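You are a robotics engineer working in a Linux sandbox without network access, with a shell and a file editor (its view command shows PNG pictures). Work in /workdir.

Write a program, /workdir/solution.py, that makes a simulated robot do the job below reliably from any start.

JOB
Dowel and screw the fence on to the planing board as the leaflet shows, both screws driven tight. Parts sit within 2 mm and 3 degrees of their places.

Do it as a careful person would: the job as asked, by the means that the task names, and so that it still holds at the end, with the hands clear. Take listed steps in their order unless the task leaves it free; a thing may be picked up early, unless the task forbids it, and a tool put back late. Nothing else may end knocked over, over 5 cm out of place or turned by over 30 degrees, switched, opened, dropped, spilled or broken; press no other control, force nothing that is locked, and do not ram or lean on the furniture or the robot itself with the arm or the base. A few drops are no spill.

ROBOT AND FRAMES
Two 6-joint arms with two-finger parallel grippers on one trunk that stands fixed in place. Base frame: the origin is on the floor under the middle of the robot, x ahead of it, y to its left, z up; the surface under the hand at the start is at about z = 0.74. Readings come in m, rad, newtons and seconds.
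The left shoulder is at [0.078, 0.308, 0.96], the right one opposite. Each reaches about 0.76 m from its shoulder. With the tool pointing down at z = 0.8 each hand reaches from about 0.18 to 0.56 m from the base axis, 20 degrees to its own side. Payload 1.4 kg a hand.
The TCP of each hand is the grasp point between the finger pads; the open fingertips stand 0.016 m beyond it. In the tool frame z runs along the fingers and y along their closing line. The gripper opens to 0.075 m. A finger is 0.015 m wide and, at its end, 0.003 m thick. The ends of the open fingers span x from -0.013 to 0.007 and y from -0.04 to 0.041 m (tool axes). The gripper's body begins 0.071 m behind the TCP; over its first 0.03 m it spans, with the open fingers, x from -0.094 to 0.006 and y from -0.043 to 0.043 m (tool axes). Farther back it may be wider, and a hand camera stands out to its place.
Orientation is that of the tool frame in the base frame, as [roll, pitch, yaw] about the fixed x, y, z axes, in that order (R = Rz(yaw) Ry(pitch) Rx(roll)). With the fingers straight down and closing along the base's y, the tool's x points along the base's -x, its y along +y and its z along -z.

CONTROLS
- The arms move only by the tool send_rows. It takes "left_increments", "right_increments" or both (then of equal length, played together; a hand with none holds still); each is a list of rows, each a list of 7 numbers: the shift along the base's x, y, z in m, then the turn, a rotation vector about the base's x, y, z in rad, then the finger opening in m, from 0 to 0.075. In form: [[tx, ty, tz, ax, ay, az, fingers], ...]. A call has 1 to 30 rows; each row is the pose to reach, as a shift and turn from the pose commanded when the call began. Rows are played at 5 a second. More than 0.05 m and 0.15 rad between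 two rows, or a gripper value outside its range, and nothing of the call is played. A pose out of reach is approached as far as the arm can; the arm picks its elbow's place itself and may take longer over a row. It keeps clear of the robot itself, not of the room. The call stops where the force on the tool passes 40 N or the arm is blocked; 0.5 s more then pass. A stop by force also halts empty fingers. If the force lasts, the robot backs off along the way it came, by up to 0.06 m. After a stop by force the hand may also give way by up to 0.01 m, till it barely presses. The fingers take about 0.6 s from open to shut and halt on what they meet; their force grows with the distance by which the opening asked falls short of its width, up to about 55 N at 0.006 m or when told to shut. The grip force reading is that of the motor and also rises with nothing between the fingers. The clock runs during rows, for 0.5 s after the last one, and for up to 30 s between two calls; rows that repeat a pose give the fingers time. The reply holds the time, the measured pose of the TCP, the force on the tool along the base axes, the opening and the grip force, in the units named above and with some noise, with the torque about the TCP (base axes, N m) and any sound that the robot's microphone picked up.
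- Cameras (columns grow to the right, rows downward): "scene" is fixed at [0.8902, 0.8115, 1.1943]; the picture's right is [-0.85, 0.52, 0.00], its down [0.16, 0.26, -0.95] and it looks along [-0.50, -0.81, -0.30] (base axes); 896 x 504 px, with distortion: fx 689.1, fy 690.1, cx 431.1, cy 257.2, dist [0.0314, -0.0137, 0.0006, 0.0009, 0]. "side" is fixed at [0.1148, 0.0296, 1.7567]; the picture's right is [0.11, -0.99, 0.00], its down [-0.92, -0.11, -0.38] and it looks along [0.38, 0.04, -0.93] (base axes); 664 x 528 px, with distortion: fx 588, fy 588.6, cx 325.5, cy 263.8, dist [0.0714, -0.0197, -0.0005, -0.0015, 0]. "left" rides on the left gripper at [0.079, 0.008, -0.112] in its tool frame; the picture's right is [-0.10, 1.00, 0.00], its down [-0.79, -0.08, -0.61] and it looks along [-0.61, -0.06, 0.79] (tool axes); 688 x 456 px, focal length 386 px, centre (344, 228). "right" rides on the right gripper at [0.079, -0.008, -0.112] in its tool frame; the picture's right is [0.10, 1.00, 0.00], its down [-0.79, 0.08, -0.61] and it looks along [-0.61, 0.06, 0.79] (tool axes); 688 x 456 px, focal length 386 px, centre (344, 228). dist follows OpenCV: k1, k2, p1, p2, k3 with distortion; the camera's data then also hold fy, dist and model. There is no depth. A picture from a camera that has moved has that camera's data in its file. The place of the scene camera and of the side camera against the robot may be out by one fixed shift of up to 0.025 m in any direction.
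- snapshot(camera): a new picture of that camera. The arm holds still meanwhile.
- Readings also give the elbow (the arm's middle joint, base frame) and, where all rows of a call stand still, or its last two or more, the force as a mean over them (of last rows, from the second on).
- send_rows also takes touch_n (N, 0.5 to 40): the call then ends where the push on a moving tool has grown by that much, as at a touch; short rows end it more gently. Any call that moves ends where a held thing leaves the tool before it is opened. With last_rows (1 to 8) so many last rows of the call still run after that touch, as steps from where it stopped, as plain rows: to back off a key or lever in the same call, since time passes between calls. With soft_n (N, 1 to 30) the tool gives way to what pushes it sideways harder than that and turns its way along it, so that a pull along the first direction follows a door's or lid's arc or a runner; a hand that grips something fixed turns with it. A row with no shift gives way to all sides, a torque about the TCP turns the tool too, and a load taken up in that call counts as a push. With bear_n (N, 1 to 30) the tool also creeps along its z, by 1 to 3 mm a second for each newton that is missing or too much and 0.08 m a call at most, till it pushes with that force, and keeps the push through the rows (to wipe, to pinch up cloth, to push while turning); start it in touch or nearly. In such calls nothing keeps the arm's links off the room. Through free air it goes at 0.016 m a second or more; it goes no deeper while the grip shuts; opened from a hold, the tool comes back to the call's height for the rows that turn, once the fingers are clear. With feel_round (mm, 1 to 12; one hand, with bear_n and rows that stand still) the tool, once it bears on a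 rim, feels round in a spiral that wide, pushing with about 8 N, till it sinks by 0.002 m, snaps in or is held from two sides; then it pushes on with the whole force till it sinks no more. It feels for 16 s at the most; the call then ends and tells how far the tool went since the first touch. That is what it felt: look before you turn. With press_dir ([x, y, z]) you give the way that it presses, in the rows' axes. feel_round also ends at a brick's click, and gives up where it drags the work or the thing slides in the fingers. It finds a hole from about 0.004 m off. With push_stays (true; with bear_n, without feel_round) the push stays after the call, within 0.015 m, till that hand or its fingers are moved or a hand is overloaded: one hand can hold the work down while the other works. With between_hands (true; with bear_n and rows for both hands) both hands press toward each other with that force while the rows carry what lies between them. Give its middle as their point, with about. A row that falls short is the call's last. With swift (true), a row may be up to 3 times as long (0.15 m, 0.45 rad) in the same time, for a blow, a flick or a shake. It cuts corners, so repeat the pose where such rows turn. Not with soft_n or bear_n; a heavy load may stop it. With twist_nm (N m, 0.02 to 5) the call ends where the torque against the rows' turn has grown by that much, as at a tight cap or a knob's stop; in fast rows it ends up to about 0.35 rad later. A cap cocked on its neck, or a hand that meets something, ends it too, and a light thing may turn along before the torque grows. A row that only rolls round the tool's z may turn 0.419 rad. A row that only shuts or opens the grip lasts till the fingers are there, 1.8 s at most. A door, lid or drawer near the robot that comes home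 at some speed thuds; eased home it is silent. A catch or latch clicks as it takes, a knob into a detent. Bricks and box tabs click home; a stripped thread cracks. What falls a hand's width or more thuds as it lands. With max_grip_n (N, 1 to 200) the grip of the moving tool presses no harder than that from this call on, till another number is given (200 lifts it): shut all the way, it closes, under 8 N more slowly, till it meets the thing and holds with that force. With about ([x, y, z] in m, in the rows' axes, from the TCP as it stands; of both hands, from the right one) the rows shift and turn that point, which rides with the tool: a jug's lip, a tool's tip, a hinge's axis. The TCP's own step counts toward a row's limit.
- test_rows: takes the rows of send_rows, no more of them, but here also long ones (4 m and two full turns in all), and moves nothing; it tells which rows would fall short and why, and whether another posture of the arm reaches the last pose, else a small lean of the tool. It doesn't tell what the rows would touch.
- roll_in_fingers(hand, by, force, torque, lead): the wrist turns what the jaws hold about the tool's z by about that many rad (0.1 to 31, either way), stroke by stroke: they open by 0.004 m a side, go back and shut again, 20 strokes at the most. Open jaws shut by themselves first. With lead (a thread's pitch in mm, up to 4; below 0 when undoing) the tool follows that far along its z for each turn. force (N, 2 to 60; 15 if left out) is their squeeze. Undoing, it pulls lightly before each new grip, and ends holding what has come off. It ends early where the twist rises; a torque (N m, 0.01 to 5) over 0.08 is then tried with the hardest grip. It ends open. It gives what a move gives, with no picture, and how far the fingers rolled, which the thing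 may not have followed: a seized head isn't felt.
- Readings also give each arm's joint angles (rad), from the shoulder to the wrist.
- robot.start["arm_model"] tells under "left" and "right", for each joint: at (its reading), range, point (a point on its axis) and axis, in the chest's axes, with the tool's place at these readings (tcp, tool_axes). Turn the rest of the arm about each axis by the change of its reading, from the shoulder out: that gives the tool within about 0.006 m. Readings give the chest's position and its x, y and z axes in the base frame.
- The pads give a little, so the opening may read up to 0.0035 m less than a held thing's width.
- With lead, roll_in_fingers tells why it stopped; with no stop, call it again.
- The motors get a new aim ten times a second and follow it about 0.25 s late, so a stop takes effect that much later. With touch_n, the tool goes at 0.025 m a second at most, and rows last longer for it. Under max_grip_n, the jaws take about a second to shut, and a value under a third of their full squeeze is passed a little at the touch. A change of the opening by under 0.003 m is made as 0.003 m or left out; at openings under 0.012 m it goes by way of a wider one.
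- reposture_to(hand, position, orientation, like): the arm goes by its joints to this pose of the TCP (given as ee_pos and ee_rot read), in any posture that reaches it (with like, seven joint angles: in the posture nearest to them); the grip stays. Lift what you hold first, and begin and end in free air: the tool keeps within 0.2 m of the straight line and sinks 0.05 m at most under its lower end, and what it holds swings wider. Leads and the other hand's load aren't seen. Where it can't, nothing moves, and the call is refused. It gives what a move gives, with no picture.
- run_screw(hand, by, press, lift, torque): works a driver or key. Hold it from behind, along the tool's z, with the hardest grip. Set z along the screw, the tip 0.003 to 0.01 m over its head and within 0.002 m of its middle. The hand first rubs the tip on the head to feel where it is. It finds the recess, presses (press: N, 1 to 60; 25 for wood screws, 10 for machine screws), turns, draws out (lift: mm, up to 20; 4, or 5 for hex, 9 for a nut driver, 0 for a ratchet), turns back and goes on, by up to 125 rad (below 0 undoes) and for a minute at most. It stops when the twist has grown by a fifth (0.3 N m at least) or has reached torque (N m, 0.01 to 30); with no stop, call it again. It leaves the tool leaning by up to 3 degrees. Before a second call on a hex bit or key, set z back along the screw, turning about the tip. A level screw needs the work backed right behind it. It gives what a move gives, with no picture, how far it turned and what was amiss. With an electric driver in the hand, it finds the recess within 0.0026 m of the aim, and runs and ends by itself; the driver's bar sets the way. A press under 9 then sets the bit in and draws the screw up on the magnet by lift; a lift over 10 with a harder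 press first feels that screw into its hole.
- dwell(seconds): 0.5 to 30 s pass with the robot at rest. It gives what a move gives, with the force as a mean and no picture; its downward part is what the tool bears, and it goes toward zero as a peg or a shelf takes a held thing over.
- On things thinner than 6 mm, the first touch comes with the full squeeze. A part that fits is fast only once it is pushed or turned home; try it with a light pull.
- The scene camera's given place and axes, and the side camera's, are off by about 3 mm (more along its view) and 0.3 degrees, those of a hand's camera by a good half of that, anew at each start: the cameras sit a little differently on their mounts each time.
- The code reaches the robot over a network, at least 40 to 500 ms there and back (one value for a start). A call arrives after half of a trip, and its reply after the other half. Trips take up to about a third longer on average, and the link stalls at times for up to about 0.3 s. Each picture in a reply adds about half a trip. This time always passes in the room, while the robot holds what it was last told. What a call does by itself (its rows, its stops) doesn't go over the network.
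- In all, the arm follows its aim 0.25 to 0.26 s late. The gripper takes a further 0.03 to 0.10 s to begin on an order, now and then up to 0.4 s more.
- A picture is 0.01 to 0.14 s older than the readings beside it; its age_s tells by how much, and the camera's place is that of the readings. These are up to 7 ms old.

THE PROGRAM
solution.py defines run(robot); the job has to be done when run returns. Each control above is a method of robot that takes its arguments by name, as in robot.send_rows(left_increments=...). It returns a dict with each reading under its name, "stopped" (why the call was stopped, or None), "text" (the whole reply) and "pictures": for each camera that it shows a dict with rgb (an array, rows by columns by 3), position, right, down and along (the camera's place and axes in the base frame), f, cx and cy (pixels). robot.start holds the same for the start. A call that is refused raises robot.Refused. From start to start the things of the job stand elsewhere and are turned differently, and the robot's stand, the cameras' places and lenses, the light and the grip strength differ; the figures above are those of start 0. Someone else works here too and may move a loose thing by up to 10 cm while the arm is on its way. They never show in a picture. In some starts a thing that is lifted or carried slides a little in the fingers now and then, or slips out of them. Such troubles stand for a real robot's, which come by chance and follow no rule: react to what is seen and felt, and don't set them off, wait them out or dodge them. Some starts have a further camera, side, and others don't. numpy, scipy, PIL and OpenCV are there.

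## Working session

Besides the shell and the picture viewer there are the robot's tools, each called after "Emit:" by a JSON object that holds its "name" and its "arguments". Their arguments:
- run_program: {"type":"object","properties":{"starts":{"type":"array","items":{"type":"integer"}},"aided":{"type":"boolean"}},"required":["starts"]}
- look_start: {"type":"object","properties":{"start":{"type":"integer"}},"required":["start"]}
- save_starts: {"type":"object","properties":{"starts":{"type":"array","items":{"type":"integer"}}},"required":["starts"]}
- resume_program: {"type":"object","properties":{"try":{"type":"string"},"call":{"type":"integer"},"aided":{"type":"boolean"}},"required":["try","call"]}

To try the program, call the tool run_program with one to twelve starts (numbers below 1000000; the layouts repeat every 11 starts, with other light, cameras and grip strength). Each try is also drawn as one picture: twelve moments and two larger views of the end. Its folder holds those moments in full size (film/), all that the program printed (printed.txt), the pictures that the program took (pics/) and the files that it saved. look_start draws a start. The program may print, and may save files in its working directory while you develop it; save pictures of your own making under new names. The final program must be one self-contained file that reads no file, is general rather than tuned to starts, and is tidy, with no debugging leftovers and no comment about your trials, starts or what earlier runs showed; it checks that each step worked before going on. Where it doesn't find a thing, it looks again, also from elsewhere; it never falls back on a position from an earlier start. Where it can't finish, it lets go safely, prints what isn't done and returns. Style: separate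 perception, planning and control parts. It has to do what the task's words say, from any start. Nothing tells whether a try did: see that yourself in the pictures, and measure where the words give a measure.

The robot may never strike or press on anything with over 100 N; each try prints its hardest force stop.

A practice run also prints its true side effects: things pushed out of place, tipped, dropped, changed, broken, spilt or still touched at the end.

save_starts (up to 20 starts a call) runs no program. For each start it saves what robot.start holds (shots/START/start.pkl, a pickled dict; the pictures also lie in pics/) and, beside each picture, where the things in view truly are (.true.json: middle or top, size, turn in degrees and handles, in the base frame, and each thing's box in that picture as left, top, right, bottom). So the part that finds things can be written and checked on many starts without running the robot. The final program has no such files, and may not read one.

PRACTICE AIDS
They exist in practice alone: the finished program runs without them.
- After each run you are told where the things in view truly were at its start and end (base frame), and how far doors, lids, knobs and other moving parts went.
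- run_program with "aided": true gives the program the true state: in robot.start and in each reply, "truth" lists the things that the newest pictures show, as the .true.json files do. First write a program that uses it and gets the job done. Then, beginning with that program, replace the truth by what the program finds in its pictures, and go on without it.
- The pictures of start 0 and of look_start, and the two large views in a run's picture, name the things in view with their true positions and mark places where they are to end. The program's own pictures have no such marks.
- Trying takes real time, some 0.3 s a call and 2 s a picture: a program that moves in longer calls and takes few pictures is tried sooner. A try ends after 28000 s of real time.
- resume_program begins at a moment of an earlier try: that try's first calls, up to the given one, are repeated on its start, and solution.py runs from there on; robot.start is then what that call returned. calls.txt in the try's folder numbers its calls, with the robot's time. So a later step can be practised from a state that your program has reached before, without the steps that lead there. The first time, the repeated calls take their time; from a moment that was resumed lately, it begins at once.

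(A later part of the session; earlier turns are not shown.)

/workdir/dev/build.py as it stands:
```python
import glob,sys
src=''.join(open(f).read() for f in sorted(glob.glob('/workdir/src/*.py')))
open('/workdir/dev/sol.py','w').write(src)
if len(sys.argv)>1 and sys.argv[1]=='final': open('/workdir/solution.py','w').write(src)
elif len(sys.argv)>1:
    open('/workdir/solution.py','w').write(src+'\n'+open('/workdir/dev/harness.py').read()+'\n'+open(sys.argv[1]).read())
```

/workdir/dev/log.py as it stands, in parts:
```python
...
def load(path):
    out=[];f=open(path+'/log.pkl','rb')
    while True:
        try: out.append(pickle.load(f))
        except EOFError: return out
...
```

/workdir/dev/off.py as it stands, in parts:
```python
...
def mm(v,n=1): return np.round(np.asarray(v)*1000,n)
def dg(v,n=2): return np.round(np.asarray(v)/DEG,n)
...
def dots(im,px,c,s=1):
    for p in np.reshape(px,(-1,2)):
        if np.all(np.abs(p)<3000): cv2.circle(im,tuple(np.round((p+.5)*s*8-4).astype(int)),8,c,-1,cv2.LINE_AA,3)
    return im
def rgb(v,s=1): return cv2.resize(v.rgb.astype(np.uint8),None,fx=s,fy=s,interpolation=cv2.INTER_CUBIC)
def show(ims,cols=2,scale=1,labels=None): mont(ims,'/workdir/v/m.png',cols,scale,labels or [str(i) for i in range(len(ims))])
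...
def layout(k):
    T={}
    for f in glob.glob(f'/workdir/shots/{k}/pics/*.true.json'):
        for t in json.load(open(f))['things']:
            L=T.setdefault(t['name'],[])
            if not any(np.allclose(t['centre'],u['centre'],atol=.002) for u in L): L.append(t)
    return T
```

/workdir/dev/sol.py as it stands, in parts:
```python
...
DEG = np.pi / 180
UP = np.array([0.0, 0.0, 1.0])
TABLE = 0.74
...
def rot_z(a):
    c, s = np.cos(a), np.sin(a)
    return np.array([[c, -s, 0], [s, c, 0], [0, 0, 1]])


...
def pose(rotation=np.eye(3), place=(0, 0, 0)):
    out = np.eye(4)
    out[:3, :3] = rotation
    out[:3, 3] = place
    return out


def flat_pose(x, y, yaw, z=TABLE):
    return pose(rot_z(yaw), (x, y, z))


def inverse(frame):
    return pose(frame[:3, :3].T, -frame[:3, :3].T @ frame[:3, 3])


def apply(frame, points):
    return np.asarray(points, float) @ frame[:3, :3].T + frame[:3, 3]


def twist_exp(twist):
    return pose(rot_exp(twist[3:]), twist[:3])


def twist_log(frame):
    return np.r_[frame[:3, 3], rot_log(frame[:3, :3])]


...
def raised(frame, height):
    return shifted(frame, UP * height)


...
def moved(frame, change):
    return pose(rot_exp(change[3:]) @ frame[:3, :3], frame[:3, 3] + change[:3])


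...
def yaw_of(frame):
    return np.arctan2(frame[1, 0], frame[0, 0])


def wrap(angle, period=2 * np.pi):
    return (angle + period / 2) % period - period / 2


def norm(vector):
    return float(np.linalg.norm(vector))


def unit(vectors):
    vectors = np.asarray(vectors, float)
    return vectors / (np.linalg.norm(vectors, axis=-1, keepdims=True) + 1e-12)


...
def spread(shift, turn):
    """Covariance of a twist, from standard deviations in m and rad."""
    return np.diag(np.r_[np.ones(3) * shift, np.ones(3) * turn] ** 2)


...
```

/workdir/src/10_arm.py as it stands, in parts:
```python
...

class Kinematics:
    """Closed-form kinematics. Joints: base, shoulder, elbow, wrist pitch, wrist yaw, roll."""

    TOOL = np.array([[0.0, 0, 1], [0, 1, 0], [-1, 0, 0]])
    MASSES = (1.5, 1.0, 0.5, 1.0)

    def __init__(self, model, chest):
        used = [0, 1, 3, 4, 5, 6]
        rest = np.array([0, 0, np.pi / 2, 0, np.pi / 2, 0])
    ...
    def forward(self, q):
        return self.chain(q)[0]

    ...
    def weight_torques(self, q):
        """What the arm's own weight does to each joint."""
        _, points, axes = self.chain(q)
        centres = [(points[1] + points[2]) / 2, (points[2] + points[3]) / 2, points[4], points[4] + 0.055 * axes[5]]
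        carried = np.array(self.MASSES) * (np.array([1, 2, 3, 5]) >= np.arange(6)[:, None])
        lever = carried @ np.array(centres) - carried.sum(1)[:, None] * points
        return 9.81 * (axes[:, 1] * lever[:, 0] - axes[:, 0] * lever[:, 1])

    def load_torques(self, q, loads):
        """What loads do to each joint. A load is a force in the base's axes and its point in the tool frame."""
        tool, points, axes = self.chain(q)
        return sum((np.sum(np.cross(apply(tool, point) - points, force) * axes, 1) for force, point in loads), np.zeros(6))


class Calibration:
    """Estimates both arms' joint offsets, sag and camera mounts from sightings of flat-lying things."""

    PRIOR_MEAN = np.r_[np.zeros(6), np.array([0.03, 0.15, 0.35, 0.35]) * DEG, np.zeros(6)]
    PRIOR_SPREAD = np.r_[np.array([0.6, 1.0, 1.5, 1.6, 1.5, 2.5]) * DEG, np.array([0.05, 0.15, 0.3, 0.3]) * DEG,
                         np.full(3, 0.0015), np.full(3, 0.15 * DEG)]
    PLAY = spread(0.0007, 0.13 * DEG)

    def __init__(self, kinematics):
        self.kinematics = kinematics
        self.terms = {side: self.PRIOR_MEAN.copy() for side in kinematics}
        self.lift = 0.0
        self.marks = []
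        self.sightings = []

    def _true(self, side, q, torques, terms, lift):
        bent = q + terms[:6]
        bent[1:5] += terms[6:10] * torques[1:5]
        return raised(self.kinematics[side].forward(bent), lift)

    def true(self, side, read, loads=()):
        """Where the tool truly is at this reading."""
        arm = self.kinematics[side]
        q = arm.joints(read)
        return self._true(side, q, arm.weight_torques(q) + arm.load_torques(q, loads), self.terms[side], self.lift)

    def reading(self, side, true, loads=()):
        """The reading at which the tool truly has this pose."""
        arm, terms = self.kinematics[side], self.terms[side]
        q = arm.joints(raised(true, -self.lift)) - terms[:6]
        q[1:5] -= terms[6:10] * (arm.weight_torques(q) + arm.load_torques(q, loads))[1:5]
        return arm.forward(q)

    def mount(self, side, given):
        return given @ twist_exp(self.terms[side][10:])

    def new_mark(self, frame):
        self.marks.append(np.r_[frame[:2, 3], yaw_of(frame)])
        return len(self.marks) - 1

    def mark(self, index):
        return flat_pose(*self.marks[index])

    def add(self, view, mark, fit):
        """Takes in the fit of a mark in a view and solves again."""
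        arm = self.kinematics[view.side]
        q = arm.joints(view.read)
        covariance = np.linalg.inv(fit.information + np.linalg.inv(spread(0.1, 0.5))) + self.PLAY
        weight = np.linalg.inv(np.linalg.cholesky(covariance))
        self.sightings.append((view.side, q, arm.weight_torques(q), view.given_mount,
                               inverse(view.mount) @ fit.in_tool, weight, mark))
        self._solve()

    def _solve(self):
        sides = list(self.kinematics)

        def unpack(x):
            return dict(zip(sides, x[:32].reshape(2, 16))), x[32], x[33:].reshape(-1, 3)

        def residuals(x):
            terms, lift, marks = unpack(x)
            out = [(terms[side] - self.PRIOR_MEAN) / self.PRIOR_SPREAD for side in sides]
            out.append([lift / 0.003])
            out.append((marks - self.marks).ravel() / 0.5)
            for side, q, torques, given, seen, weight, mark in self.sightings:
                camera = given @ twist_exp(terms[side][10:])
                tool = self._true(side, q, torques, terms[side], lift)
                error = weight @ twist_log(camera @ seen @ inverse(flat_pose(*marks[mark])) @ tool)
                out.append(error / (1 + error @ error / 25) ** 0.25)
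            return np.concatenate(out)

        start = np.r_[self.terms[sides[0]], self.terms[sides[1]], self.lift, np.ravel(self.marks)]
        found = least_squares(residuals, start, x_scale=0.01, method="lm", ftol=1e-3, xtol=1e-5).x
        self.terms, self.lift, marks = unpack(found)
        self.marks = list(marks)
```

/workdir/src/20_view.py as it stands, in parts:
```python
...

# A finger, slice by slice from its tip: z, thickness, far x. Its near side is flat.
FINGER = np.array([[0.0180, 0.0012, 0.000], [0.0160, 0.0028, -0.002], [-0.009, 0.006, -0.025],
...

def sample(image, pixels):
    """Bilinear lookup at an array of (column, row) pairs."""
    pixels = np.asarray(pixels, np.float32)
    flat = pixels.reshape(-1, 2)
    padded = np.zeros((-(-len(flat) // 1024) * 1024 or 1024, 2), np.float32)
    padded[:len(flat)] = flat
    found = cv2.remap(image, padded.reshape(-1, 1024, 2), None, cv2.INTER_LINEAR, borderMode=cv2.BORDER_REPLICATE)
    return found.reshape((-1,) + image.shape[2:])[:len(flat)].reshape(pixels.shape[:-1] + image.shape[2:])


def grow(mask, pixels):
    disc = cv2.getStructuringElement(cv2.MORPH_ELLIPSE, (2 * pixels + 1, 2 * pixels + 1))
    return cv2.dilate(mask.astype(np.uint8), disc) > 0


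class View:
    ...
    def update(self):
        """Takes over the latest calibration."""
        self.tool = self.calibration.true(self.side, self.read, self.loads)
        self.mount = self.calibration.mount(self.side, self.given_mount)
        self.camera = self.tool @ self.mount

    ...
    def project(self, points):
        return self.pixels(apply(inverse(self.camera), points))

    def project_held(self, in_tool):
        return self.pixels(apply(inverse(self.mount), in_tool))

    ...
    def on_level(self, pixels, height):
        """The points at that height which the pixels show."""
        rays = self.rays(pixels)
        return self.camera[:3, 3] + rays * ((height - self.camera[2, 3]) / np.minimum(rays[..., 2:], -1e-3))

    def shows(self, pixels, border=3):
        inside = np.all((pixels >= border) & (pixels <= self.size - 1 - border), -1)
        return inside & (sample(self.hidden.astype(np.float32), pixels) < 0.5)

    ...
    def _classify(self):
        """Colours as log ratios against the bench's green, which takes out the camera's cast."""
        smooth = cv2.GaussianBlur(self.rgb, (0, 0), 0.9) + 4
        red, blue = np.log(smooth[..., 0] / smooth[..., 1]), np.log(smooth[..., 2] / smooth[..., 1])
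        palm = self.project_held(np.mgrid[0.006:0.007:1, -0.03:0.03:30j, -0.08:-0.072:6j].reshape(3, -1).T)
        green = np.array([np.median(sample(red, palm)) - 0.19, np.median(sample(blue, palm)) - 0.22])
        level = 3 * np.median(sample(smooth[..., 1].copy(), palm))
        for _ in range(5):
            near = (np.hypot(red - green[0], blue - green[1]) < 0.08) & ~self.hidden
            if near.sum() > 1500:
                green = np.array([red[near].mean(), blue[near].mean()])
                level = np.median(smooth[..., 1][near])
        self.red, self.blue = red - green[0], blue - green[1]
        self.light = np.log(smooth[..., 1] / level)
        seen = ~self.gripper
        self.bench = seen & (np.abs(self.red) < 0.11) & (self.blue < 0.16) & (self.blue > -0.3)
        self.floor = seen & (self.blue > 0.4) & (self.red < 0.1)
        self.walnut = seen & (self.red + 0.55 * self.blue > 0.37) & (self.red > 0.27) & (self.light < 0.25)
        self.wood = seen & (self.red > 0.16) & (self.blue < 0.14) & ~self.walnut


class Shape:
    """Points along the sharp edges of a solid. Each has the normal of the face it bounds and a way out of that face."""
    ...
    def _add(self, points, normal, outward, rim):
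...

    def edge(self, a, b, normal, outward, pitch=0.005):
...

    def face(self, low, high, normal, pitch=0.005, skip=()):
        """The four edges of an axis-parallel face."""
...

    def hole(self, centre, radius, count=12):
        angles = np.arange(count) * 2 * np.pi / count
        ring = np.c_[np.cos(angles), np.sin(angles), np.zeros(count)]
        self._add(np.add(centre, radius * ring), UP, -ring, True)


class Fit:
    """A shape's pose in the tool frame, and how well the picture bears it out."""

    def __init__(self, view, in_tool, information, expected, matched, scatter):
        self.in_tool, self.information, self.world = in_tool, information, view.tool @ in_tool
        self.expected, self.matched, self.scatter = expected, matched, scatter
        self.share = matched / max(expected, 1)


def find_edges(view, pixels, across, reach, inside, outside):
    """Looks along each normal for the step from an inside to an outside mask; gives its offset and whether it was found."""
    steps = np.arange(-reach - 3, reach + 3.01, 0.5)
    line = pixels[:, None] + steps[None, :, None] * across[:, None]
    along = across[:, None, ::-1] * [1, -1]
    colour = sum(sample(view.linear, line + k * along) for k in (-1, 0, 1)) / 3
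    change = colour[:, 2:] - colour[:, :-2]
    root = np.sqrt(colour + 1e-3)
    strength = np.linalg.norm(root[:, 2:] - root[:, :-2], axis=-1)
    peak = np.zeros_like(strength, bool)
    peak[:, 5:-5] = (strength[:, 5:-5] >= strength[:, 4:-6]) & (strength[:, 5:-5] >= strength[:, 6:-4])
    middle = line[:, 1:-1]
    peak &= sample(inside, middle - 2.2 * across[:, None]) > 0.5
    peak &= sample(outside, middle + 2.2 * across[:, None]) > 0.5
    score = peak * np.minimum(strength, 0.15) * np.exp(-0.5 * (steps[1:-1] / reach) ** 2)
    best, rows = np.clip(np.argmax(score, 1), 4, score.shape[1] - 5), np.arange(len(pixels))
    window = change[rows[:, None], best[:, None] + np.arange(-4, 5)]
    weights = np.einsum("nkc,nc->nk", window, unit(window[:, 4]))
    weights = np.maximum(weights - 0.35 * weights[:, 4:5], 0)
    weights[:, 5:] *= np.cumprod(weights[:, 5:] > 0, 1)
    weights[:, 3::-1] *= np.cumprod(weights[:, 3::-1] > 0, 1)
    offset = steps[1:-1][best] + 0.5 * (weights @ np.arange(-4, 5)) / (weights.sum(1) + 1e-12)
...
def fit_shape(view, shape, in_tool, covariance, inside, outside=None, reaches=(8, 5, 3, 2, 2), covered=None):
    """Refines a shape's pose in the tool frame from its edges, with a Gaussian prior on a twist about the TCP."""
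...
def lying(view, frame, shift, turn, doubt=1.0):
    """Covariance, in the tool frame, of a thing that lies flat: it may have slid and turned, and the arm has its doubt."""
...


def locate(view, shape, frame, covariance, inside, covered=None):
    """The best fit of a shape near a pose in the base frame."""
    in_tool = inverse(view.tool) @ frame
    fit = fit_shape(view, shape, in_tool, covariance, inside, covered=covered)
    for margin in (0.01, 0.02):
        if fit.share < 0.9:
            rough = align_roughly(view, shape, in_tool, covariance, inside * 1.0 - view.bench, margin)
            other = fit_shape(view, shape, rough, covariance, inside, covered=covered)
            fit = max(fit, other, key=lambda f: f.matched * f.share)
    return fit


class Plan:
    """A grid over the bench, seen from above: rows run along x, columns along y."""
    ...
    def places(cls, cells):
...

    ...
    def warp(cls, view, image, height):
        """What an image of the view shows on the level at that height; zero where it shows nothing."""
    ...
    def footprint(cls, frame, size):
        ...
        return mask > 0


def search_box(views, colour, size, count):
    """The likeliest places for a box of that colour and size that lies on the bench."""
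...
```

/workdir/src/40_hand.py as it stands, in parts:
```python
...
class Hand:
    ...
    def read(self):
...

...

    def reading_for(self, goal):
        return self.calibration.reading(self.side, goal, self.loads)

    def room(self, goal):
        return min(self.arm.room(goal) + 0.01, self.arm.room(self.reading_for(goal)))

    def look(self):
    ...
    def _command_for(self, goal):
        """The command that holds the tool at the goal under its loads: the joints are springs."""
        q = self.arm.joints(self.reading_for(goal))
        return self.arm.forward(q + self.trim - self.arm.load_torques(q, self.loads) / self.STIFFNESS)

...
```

View /workdir/v/m.png

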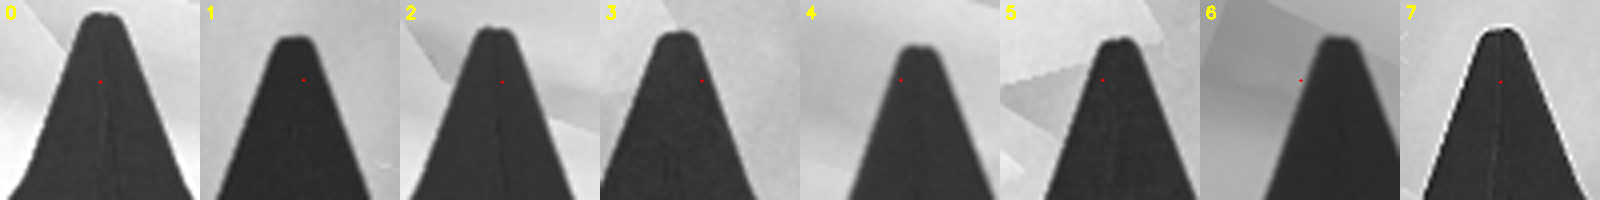

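```bash
cd /workdir; python3 - <<'EOF'
import re
p='src/10_arm.py'; s=open(p).read()
s=s[:s.index('class Calibration:')]+'''class Calibration:
    """Estimates both arms' joint offsets, sag and camera mounts from sightings of the bed and of the fingertips."""

    PRIOR_MEAN = np.r_[np.zeros(6), np.array([0.03, 0.15, 0.6, 0.35]) * DEG, np.zeros(6)]
    PRIOR_SPREAD = np.r_[np.array([0.6, 1.0, 1.5, 1.6, 1.5, 2.5]) * DEG, np.array([0.05, 0.15, 0.25, 0.25]) * DEG,
                         np.full(3, 0.0015), np.full(3, 0.15 * DEG)]
    PLAY = spread(0.0007, 0.13 * DEG)

    def __init__(self, kinematics):
        self.kinematics = kinematics
        self.terms = {side: self.PRIOR_MEAN.copy() for side in kinematics}
        self.lift = 0.0
        self.marks = []
        self.sightings = []
        self.fingertips = {}
        self.misfit = 0.0

    def _true(self, side, q, torques, terms, lift):
        bent = q + terms[:6]
        bent[1:5] += terms[6:10] * torques[1:5]
        return raised(self.kinematics[side].forward(bent), lift)

    def true(self, side, read, loads=()):
        """Where the tool truly is at this reading."""
        arm = self.kinematics[side]
        q = arm.joints(read)
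        return self._true(side, q, arm.weight_torques(q) + arm.load_torques(q, loads), self.terms[side], self.lift)

    def joints(self, side, true, loads=()):
        """The joints' readings at which the tool truly has this pose."""
        arm, terms = self.kinematics[side], self.terms[side]
        q = arm.joints(raised(true, -self.lift)) - terms[:6]
        q[1:5] -= terms[6:10] * (arm.weight_torques(q) + arm.load_torques(q, loads))[1:5]
        return q

    def mount(self, side, given):
        return given @ twist_exp(self.terms[side][10:])

    def count(self, side):
        return sum(sighting[0] == side for sighting in self.sightings)

    def add_fingertips(self, view, pixel):
        self.fingertips[view.side] = (view.given_mount, (pixel - view.centre) / view.focal)
        self._take(self._solve(self.sightings, self.marks))

    def add_bed(self, view, fit):
        """Takes in a fit of the bed and gives the bed's pose. Where the fit can't be reconciled, the bed was moved."""
        arm = self.kinematics[view.side]
        q = arm.joints(view.read)
        covariance = np.linalg.inv(fit.information + np.linalg.inv(spread(0.1, 0.5))) + self.PLAY
        sighting = (view.side, q, arm.weight_torques(q), view.given_mount, inverse(view.mount) @ fit.in_tool,
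                    np.linalg.inv(np.linalg.cholesky(covariance)))
        elsewhere = self.marks + [np.r_[fit.world[:2, 3], yaw_of(fit.world)]]
        options = []
        for marks, penalty in ((self.marks, 0), (elsewhere, 25)):
            if marks and not (options and options[0][0] < self.misfit + 30):
                sightings = self.sightings + [(*sighting, len(marks) - 1)]
                found = self._solve(sightings, marks)
                options.append((2 * found.cost + penalty, sightings, found))
        _, self.sightings, found = min(options, key=lambda option: option[0])
        self._take(found)
        return flat_pose(*self.marks[-1])

    def _unpack(self, x):
        return dict(zip(self.kinematics, x[:32].reshape(2, 16))), x[32], list(x[33:].reshape(-1, 3))

    def _take(self, found):
        self.terms, self.lift, self.marks = self._unpack(found.x)
        self.misfit = 2 * found.cost

    def _solve(self, sightings, guesses):
        def residuals(x):
            terms, lift, marks = self._unpack(x)
            out = [(values - self.PRIOR_MEAN) / self.PRIOR_SPREAD for values in terms.values()]
            out += [[lift / 0.003], (x[33:] - np.ravel(guesses)) / 0.5]
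            for side, (given, ray) in self.fingertips.items():
                tip = apply(inverse(given @ twist_exp(terms[side][10:])), FINGERTIP)
                out.append((tip[:2] / tip[2] - ray) / (0.002, 0.004))
            for side, q, torques, given, seen, weight, mark in sightings:
                camera = given @ twist_exp(terms[side][10:])
                tool = self._true(side, q, torques, terms[side], lift)
                error = weight @ twist_log(camera @ seen @ inverse(flat_pose(*marks[mark])) @ tool)
                out.append(error / (1 + error @ error / 50) ** 0.25)
            return np.concatenate(out)

        start = np.r_[np.ravel(list(self.terms.values())), self.lift, np.ravel(guesses)]
        return least_squares(residuals, start, x_scale=0.01, method="lm", ftol=1e-3, xtol=1e-5)
'''
s=s.replace('''class Kinematics:''','''# The hand in the tool frame. A finger is given slice by slice: z, thickness, far x. Its near side is flat.
FINGER = np.array([[0.0175, 0.0014, 0.003], [0.0160, 0.0028, -0.002], [-0.009, 0.006, -0.026],
                   [-0.034, 0.017, -0.052], [-0.052, 0.024, -0.072], [-0.070, 0.025, -0.094]])
FINGER_NEAR = 0.0065
FINGERTIP = np.array([FINGER_NEAR, 0.0, 0.016])
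PALM = -0.060
CAMERA = np.array([0.079, 0.0, -0.112])


class Kinematics:''',1)
open(p,'w').write(s)

p='src/20_view.py'; s=open(p).read()
a=s.index('# A finger, slice by slice'); b=s.index('def sample(')
s=s[:a]+s[b:]
s=s.replace('''        self.walnut = seen & (self.red + 0.55 * self.blue > 0.37) & (self.red > 0.27) & (self.light < 0.25)
        self.wood = seen & (self.red > 0.16) & (self.blue < 0.14) & ~self.walnut
''','''        self.timber = seen & (self.red > 0.16) & (self.blue < 0.2)
        self.walnut = self.timber & (self.red + 0.85 * self.blue > 0.365) & (self.red > 0.25) & (self.light < 0.35)
        self.wood = self.timber & ~self.walnut
        self.steel = seen & (self.blue > 0.09) & (self.red > 0.08) & (self.red - self.blue < 0.16) & (self.light > 0)
        self.green = seen & (self.red < -0.3) & (self.blue < 0.1)
''')
s=s.replace('''    def hole(self, centre, radius, count=12):
        angles = np.arange(count) * 2 * np.pi / count
        ring = np.c_[np.cos(angles), np.sin(angles), np.zeros(count)]
        self._add(np.add(centre, radius * ring), UP, -ring, True)
''','''    def hole(self, centre, radius, count=12):
        angles = np.arange(count) * 2 * np.pi / count
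        ring = np.c_[np.cos(angles), np.sin(angles), np.zeros(count)]
        self._add(np.add(centre, radius * ring), UP, -ring, True)

    @classmethod
    def box(cls, size, holes=(), pitch=0.004):
        """A box that stands on the origin, with holes (x, radius) along the middle of its top."""
        shape = cls()
        x, y, z = size * (0.5, 0.5, 1)
        shape.face((-x, -y, z), (x, y, z), UP, pitch)
        for sign in (-1, 1):
            shape.face((sign * x, -y, 0), (sign * x, y, z), (sign, 0, 0), 2 * pitch, skip=[UP])
            shape.face((-x, sign * y, 0), (x, sign * y, z), (0, sign, 0), 2 * pitch, skip=[UP])
        for along, radius in holes:
            shape.hole((along, 0, z), radius)
        return shape

    @classmethod
    def rod(cls, eye, radius, length):
        """The outline of a round rod along x, as an eye at that place sees it."""
        shape, axis = cls(), np.array([1.0, 0, 0])
        toward = unit(eye * (0, 1, 1))
        side = np.cross(axis, toward)
        angles = np.linspace(-1, 1, 5)[:, None]
        for sign in (-1, 1):
            half = axis * (length / 2 - 0.001)
            shape.edge(sign * radius * side - half, sign * radius * side + half, toward, sign * side, 0.002)
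            ring = np.cos(angles) * toward + np.sin(angles) * side
            end = sign * axis * (length / 2 - 0.0004)
            if sign * unit(eye - end)[0] > 0.1:
                shape._add(end - radius * ring, sign * axis, -ring, False)
            else:
                shape._add(end + radius * ring, ring, sign * axis, False)
        return shape
''')
s=s.replace('''        self.share = matched / max(expected, 1)
''','''        self.share = matched / max(expected, 1)
        self.score = matched * self.share
''').replace('key=lambda f: f.matched * f.share','key=lambda f: f.score')
open(p,'w').write(s)
p='src/40_hand.py'; s=open(p).read()
s=s.replace('''    def reading_for(self, goal):
        return self.calibration.reading(self.side, goal, self.loads)

    def room(self, goal):
        return min(self.arm.room(goal) + 0.01, self.arm.room(self.reading_for(goal)))
''','''    def _joints_for(self, goal):
        return self.calibration.joints(self.side, goal, self.loads)
''').replace('self.arm.joints(self.reading_for(goal))','self._joints_for(goal)')
open(p,'w').write(s)
EOF
cat > src/22_things.py <<'EOF'


# =============================================================================
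# Perception: the things of the job
# =============================================================================

# Each box has its frame's origin under its middle; a dowel's is in its middle, with x along it.
BED_SIZE = np.array([0.19, 0.26, 0.024])
BED_STEP, BED_REBATE = -0.045, 0.016
FENCE_SIZE = np.array([0.14, 0.04, 0.022])
FENCE_SEAT = pose(place=(0.025, -0.085, BED_SIZE[2]))
SCREW_HOLES = np.array([(-0.020, 0, FENCE_SIZE[2]), (0.020, 0, FENCE_SIZE[2])])
DOWEL_HOLES = apply(FENCE_SEAT, [(-0.053, 0, 0), (0.053, 0, 0)])
DOWEL_RADIUS, DOWEL_LENGTH = 0.004, 0.030
DOWEL_SIZE = np.array([DOWEL_LENGTH, 2 * DOWEL_RADIUS, 2 * DOWEL_RADIUS])
STAND_SIZE = np.array([0.12, 0.03, 0.032])
STAND_HEADS = np.array([(0.015, 0, 0.041), (0.045, 0, 0.041)])
HEAD_RADIUS, SCREW_LENGTH = 0.004, 0.036
BLOCK_SIZE = np.array([0.19, 0.07, 0.07])
BLOCK_BIT = np.array([-0.0425, 0.0, 0.006])
DRIVER_BODY = (0.115, 0.220)


def bed_shape():
    shape = Shape()
    x, y, z = BED_SIZE * (0.5, 0.5, 1)
    shape.face((BED_STEP, -y, z), (x, y, z), UP)
    shape.face((-x, -y, BED_REBATE), (BED_STEP, y, BED_REBATE), UP, skip=[(1, 0, 0)])
    for centre in DOWEL_HOLES:
        shape.hole(centre, DOWEL_RADIUS)
    for centre in apply(FENCE_SEAT, SCREW_HOLES * (1, 1, 0)):
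        shape.hole(centre, 0.00135, 6)
    return shape


def corners(frame, size):
    return apply(frame, np.array(list(itertools.product((-0.5, 0.5), (-0.5, 0.5), (0, 1)))) * size)


def flattened(frame, height=TABLE):
    return flat_pose(*frame[:2, 3], yaw_of(frame), height)


def share_of(view, mask, points):
    """How much of the points that the view shows lies on the mask; None if it shows too few."""
    pixels = view.project(points)
    shown = view.shows(pixels)
    return float(sample(mask.astype(np.float32), pixels[shown]).mean()) if shown.mean() > 0.3 else None


class Box:
    """A box-like thing, and how to find it in views."""

    def __init__(self, name, size, shape, colour, least):
        self.name, self.size, self.shape, self.colour, self.least = name, size, shape, colour, least

    def top(self, frame):
        grid = np.mgrid[-0.4:0.4:9j, -0.3:0.3:3j, 1:1:1j].reshape(3, -1).T
        return apply(frame, grid * self.size)

    def plausible(self, view, frame):
        return (share_of(view, getattr(view, self.colour), self.top(frame)) or 0) > 0.45

    def spot(self, view, frame, shift=0.003, turn=2 * DEG, doubt=1.0, covered=None):
        """Its fit near a pose, or None."""
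        fit = locate(view, self.shape, frame, lying(view, frame, shift, turn, doubt), view.timber, covered)
        return fit if fit.share > self.least and fit.matched > 35 and self.plausible(view, fit.world) else None

    def guesses(self, views):
        found = search_box(views, lambda view: getattr(view, self.colour), self.size, 3)
        return [frame @ pose(rot_z(turn)) for frame in found for turn in (0, np.pi)]

    def search(self, views, doubt=2.0):
        """Its best fit anywhere, or None."""
        fits = []
        for frame in self.guesses(views):
            shown = [view for view in views if self.plausible(view, frame)]
            shown.sort(key=lambda view: -self._sight(view, frame))
            fits += [self.spot(view, frame, 0.006, 4 * DEG, doubt) for view in shown[:2]]
        return max(filter(None, fits), key=lambda fit: fit.score, default=None)

    def _sight(self, view, frame):
        ray = frame[:3, 3] - view.camera[:3, 3]
        return view.shows(view.project(apply(frame, self.shape.points))).mean() ** 2 * -ray[2] / norm(ray) ** 1.5


class Fence(Box):
    def guesses(self, views):
        return super().guesses(views)[::2]


class Stand(Box):
    """The screws' stand. Other parts have its size, so it is known by the heads that it still holds."""

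    def plausible(self, view, frame):
        return super().plausible(view, frame) and any(find_head(view, head) is not None for head in apply(frame, STAND_HEADS))

    def guesses(self, views):
        found = search_box(views, lambda view: view.timber | view.steel, self.size, 40)
        return [frame @ pose(rot_z(turn)) for frame in found for turn in (0, np.pi)]


class Block(Box):
    """The tool block, known by the electric driver's green body above it."""

    def guesses(self, views):
        evidence = sum(Plan.warp(view, 2.0 * view.green - ~view.hidden, TABLE + height)
                       for view in views for height in (0.13, 0.16, 0.19, 0.215))
        evidence = ndimage.uniform_filter(evidence, 15)
        if evidence.max() < 1.5:
            return []
        place = Plan.places(np.unravel_index(np.argmax(evidence), evidence.shape))
        frames = [flat_pose(*place, yaw) @ pose(place=-BLOCK_BIT * (1, 1, 0)) for yaw in np.arange(0, 360, 6) * DEG]
        tops = sum(Plan.warp(view, view.wood * 1.0 - 2 * view.bench, TABLE + self.size[2]) for view in views)
        return [max(frames, key=lambda frame: tops[Plan.footprint(frame, self.size)].sum())]


BED = Box("bed", BED_SIZE, bed_shape(), "wood", 0.7)
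FENCE = Fence("fence", FENCE_SIZE, Shape.box(FENCE_SIZE, [(x, 0.004) for x in SCREW_HOLES[:, 0]]), "walnut", 0.55)
STAND = Stand("stand", STAND_SIZE, Shape.box(STAND_SIZE, [(-0.045, 0.004), (-0.015, 0.004)]), "timber", 0.55)
BLOCK = Block("block", BLOCK_SIZE, Shape.box(BLOCK_SIZE, pitch=0.006), "timber", 0.5)


def find_fingertips(views):
    """The pixel of the shut fingers' apex; they are what stays dark from view to view."""
    left, top = np.round(views[0].project_held(FINGERTIP)).astype(int) - (25, 18)
    patch = np.max([view.rgb[top:top + 50, left:left + 50, 0] for view in views], 0)
    dark, light = np.percentile(patch[40:], 10), np.median(patch[:6])
    cover = np.clip((light - patch) / (light - dark + 1e-6), 0, 1)
    solid = cover > 0.6
    rows = np.flatnonzero(solid.sum(1) >= 3)
    if light < 1.6 * dark or not len(rows) or not 6 < rows[0] < 32 or solid[rows[0] + 3].sum() > 18:
        return None
    return np.array([left + np.nonzero(solid[rows[0] + 1:rows[0] + 5])[1].mean(), top + rows[0] - 0.5])


def find_head(view, near, within=0.007):
    """The middle of a screw's head near a point and at its height, or None."""
    cell = 0.0005
    span = int((within + 2 * HEAD_RADIUS) / cell)
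    grid = np.stack(np.mgrid[-span:span + 1, -span:span + 1], -1) * cell
    pixels = view.project(near + np.pad(grid, ((0, 0), (0, 0), (0, 1))))
    if view.shows(pixels[span - 10:span + 11, span - 10:span + 11]).mean() < 0.9:
        return None
    radius = np.linalg.norm(grid, axis=-1)
    disc, ring = radius < HEAD_RADIUS, (radius > 1.3 * HEAD_RADIUS) & (radius < 1.9 * HEAD_RADIUS)
    score = cv2.filter2D(sample(view.steel.astype(np.float32), pixels), -1, disc / disc.sum() - ring / ring.sum())
    score[radius > within] = 0
    if score.max() < 0.4:
        return None
    best = score > 0.9 * score.max()
    return near + np.r_[grid[best].mean(0), 0]


def fit_dowel(view, frame, shift, turn, on_bench):
    """The fit of a dowel that lies near a pose."""
    shape = Shape.rod(apply(inverse(frame), view.camera[:3, 3]), DOWEL_RADIUS, DOWEL_LENGTH)
    masks = (~view.bench, ~view.timber) if on_bench else (~view.gripper, None)
    return fit_shape(view, shape, inverse(view.tool) @ frame, lying(view, frame, shift, turn, 0.05), *masks, reaches=(4, 3, 2, 2))


def dowels_on_bench(view):
    """Fits of the small wooden things on the bench that have a dowel's size."""
    height = TABLE + DOWEL_RADIUS
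    count, labels, stats, _ = cv2.connectedComponentsWithStats(view.timber.astype(np.uint8))
    fits = []
    for label in range(1, count):
        if not 40 < stats[label, cv2.CC_STAT_AREA] < 6000:
            continue
        blob = labels == label
        around = grow(blob, 5) & ~grow(blob, 2)
        pixels = np.argwhere(blob)[:, ::-1].astype(float)
        if view.bench[around].mean() < 0.6 or not view.shows(pixels).all():
            continue
        points = view.on_level(pixels, height)
        if np.ptp(points, axis=0).max() > 0.07:
            continue
        middle = points.mean(0)
        for axis in np.linalg.svd(points - middle, full_matrices=False)[2][:2]:
            fit = fit_dowel(view, flat_pose(*middle[:2], np.arctan2(axis[1], axis[0]), height), 0.003, 15 * DEG, True)
            outline = view.outline(view.project(apply(fit.world, DOWEL_SKIN)))
            fit.overlap = (outline & blob).sum() / (outline | blob).sum()
            if fit.overlap > 0.62 and fit.share > 0.5:
                fits.append(fit)
                break
    return fits


DOWEL_SKIN = np.array([(x * DOWEL_LENGTH, DOWEL_RADIUS * np.cos(a), DOWEL_RADIUS * np.sin(a))
                       for x in (-0.49, 0.49) for a in np.arange(12) * np.pi / 6])
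EOF
python3 dev/build.py; cat > /tmp/g.py <<'EOF'
exec(open('/workdir/dev/off.py').read())
import time
for k in eval(sys.argv[1]):
    run=f'runs/018_start{k}'; L=load(run); S=L[0][2]; T=layout(k)
    cal=Calibration({s:Kinematics(S['arm_model'][s],S['chest position']) for s in ('left','right')})
    V=[f() for f in views(run,cal).values()]; bed=None; t0=time.time(); out=[]
    for s in ('left','right'):
        W=[v for v in V if v.side==s]; p=find_fingertips(W)
        if p is not None: cal.add_fingertips(W[0],p)
        else: print('no tips')
    for v in [V[i] for i in (0,1,2,3,4,5,7,8,9,10,6)]:
        v.update(); d=8 if cal.count(v.side)==0 else 3
        f=(BED.spot(v,bed,.001,.2*DEG,d) if bed is not None else None) or BED.search([v],d)
        if f: bed=cal.add_bed(v,f); out.append(f'{f.share:.2f}/{cal.misfit:.0f}'+'*'*(len(cal.marks)-1))
        else: out.append('-')
    print(k,*out,round(time.time()-t0,1))
    pickle.dump(cal,open(f'/tmp/cal{k}.pkl','wb'))
    for v in V: v.update()
    def err(F,t,off=0,per=180): return np.r_[mm(F[:2,3]-t['centre'][:2]),round(wrap(yaw_of(F)/DEG-t['yaw']-off,per),1)]
    t0=time.time(); out=['bed',err(bed,T['rebated birch bed'][0],-90)]
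    for B,n in ((FENCE,'walnut fence'),(BLOCK,'tool block')):
        f=B.search(V); out+=[B.name,None if f is None else err(f.world,T[n][0],per=360 if B is BLOCK else 180),f and round(f.share,2)]
    f=STAND.search(V); out+=['stand',f and mm(apply(f.world,STAND_HEADS).mean(0)[:2]-np.mean([s['centre'][:2] for s in T['wood screw']],0)),f and round(f.share,2)]
    print('  ',*out,round(time.time()-t0,1))
    D={}
    for i,v in enumerate(V):
        for f in dowels_on_bench(v):
            j=min(range(len(T['wooden dowel'])),key=lambda j:norm(f.world[:3,3]-T['wooden dowel'][j]['centre'])); D.setdefault(j,[]).append(f'{i}:'+','.join('%.0f'%x for x in err(f.world,T['wooden dowel'][j],-90)))
    for j in D: print('   dowel',j,*D[j])
EOF
timeout 550 python3 /tmp/g.py "range(11)"
```

```text
0 1.00/2 1.00/12 1.00/15 1.00/18 1.00/30 1.00/37 1.00/45 1.00/61 1.00/75 1.00/82 1.00/91 2.7
   bed [-1.8  4.   0.5] fence [-3.1  6.4  0.7] 0.95 block [1.6 6.8 0.6] 0.9 stand [-2.9  4.9] 0.92 2.2
   dowel 1 1:-1,2,0 4:-3,5,-2 5:-6,5,7 6:-4,5,1 9:-4,7,-0 10:-3,7,2
   dowel 0 1:1,2,-4 4:-2,6,-1 7:-4,4,-0
1 1.00/3 1.00/11 1.00/13 1.00/16 1.00/27 1.00/29 0.95/31 1.00/45 0.84/119* 0.87/155* 1.00/167** 4.0Traceback (most recent call last):
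  File "/tmp/g.py", line 22, in <module>
    f=B.search(V); out+=[B.name,None if f is None else err(f.world,T[n][0],per=360 if B is BLOCK else 180),f and round(f.share,2)]
                                                                   ~^^^
KeyError: 'tool block'
```

```bash
cd /workdir; sed -i "s/^    V=\[f() for f in views(run,cal).values()\]; bed=None/    d=T['electric cross screwdriver'][0]; T['tool block']=[dict(centre=[d['centre'][0]+.043,d['centre'][1]+.001],yaw=0)]\n&/" /tmp/g.py; timeout 570 python3 /tmp/g.py "range(1,11)"
```

```text
1 1.00/3 1.00/11 1.00/13 1.00/16 1.00/27 1.00/29 0.95/31 1.00/45 0.84/119* 0.87/155* 1.00/167** 3.9
   bed [-8.3  2.7 -0.1] fence [-7.9  4.   1.1] 1.0 block [-5.9  3.   1.2] 0.81 stand [-9.9  1. ] 0.96 1.6
   dowel 1 1:-8,-0,2 3:-10,4,-0 4:-10,2,0 8:-9,3,-1
   dowel 0 3:-9,4,0
2 1.00/4 1.00/9 1.00/15 1.00/20 1.00/27 1.00/31 0.98/35 1.00/38 1.00/47 1.00/50 1.00/53 2.3
   bed [5.  2.8 0.1] fence [4.4 1.6 0.1] 0.97 block [6.2 3.8 0.2] 0.94 stand [4.  1.7] 0.98 1.9
   dowel 0 0:3,2,0 6:4,2,1
   dowel 1 4:5,3,10 6:5,2,11 8:5,4,10 9:4,2,12 10:6,4,7
3 1.00/4 1.00/17 1.00/23 1.00/35 1.00/51 1.00/59 1.00/63 1.00/76 1.00/82 1.00/88 1.00/91 2.3
   bed [-0.8  4.1  0.5] fence [-1.6  5.7  0.5] 0.98 block [2.8 7.3 0.7] 0.98 stand [-1.9  3.4] 0.97 2.5
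   dowel 1 0:-4,5,-7 4:-1,4,0 6:-2,5,0 8:-2,5,2 9:-2,4,-0 10:-1,6,1
   dowel 0 1:-1,2,3 4:-2,5,3 7:-2,4,2
4 1.00/2 0.78/78 1.00/104 1.00/152 1.00/164 1.00/169 1.00/184 1.00/208 1.00/225 1.00/247 1.00/253 3.2
   bed [-5.7  3.2  0.7] fence [-6.6  7.4  0.6] 0.95 block [0.5 6.9 1.1] 0.95 stand [-8.6  1.2] 0.97 1.9
   dowel 0 0:-7,-0,2 2:-9,1,2 6:-9,1,1 9:-8,-1,2 10:-8,4,2
   dowel 1 1:-9,0,2 5:-10,5,16 8:-5,8,5 9:-6,4,5
5 1.00/2 1.00/5 1.00/10 1.00/18 1.00/25 1.00/32 0.91/40 1.00/62 1.00/69 1.00/71 0.97/83 2.2
   bed [-0.8 -7.1 -1.4] fence [  5.9 -12.6  -1.3] 0.99 block [ -5.1 -10.9  -1.5] 0.9 stand [ 4.6 -9.6] 0.95 1.8
   dowel 0 1:6,-14,-5 4:4,-11,-6 5:3,-9,-12 8:4,-11,-3 9:5,-10,-6
   dowel 1 6:8,-15,-2 8:7,-12,-0 9:9,-12,-2 10:6,-13,-1
6 0.74/4 0.96/7 1.00/16 0.94/30 0.95/47 - 0.86/49* 1.00/64** 1.00/92** 1.00/95** 0.99/110** 3.6
   bed [ 19.6 -49.9  -1.1] fence [-4.1 -0.3  0.5] 0.96 block None None stand [-4.2 -0.7] 0.95 1.8
   dowel 1 1:-4,-2,14 4:-6,0,14
   dowel 0 4:-4,-0,-1 6:5,-5,0 8:5,-1,-2 9:7,-3,-2 10:7,-2,0
7 0.94/2 0.99/3 1.00/8 0.95/17 0.98/26 0.81/33 0.96/46 1.00/58 1.00/70 1.00/71 - 2.3
   bed [-3.1  3.2  0.1] fence [-3.2  6.9  0.5] 0.98 block [1.2 6.8 0.9] 0.92 stand [-4.   2.3] 0.92 2.1
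   dowel 0 0:-6,2,8 4:-4,3,3 6:-5,1,2 10:-6,4,3
   dowel 1 1:-2,4,4 2:-5,7,2 4:-4,4,1 7:-3,1,-0 8:-2,6,-2
8 1.00/8 1.00/19 1.00/23 1.00/27 1.00/45 1.00/54 1.00/57 1.00/66 1.00/75 1.00/77 0.99/82 1.8
   bed [-8.1 -2.1 -0.6] fence [-5.9 -3.6 -0.8] 0.94 block [-7.  -3.1  0.8] 0.88 stand [-6.7 -3.9] 0.95 1.4
   dowel 0 0:-8,-2,-2 4:-5,-3,-1 5:-4,-0,-5 6:-5,-3,-2 9:-5,-2,-1 10:-6,-2,-1
   dowel 1 1:-5,-8,1 8:-7,-1,0 9:-6,-4,-1
9 0.98/6 0.91/46 1.00/70 0.99/107 1.00/126 1.00/147 1.00/160 0.97/175 1.00/184 1.00/188 1.00/191 2.1
   bed [-1.1 -7.9 -1.3] fence [  5.2 -19.3  -1.5] 0.97 block [ -8.4 -11.7  -1.6] 0.97 stand [ 5.2 -9.8] 0.92 1.6
   dowel 0 1:-1,-19,-2 2:-3,-13,-2 4:-1,-14,-3 7:-0,-15,4
   dowel 1 6:5,-13,-3 8:5,-11,-2 9:7,-12,-2 10:6,-11,-2
10 1.00/4 1.00/15 1.00/21 1.00/30 1.00/43 1.00/56 0.88/74 0.81/147 1.00/172 1.00/187 1.00/191 2.4
   bed [ -7.2 -14.   -1.3] fence [  1.  -17.9  -1.6] 0.98 block [-10.5 -19.8   3.2] 0.81 stand [ -0.3 -13.4] 0.98 1.4
   dowel 0 0:-9,-16,-4 2:-9,-18,-2 4:-9,-19,-3 8:-6,-17,-1
   dowel 1 1:-1,-24,9
```

```bash
cd /workdir; cat > /tmp/h.py <<'EOF'
exec(open('/workdir/dev/off.py').read())
ims=[]
for k,bad in ((1,(9,10)),(4,(1,)),(9,(1,)),(10,(7,8))):
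    run=f'runs/018_start{k}'; L=load(run); S=L[0][2]; T=layout(k)
    cal=Calibration({s:Kinematics(S['arm_model'][s],S['chest position']) for s in ('left','right')})
    V=[f() for f in views(run,cal).values()]; bed=None
    for i in (0,1,2,3,4,5,7,8,9,10,6):
        v=V[i]; v.update(); d=8 if cal.count(v.side)==0 else 3
        f=(BED.spot(v,bed,.001,.2*DEG,d) if bed is not None else None) or BED.search([v],d)
        if i in bad:
            im=rgb(v); dots(im,v.project(apply(bed,BED.shape.points)),(0,0,255)); dots(im,v.project_held(apply(f.in_tool,BED.shape.points)),(255,255,255)); dots(im,f.edges[~f.good],(255,0,0)); ims.append(im)
            e=twist_log(f.in_tool@inverse(inverse(v.tool)@bed)); print(k,i,f.matched,f.expected,mm(e[:3]),dg(e[3:]))
        if f: bed=cal.add_bed(v,f)
show(ims,2,1.1)
EOF
timeout 570 python3 /tmp/h.py
```

```text
1 9 86 101 [15.5  9.3  0. ] [-0.11  0.44  0.35]
1 10 153 174 [-1.3 -2.2  5.5] [ 0.95 -0.95 -0.2 ]
4 1 173 221 [9.9 3.5 1.2] [ 0.17 -2.25  0.87]
9 1 161 177 [ 8.5 -1.2  6.2] [-0.51 -2.26  0.19]
10 7 161 184 [14.  18.1  4.7] [1.3  1.58 1.5 ]
10 8 172 210 [-0.4 -5.9  2.1] [-1.77 -0.69 -0.35]
```

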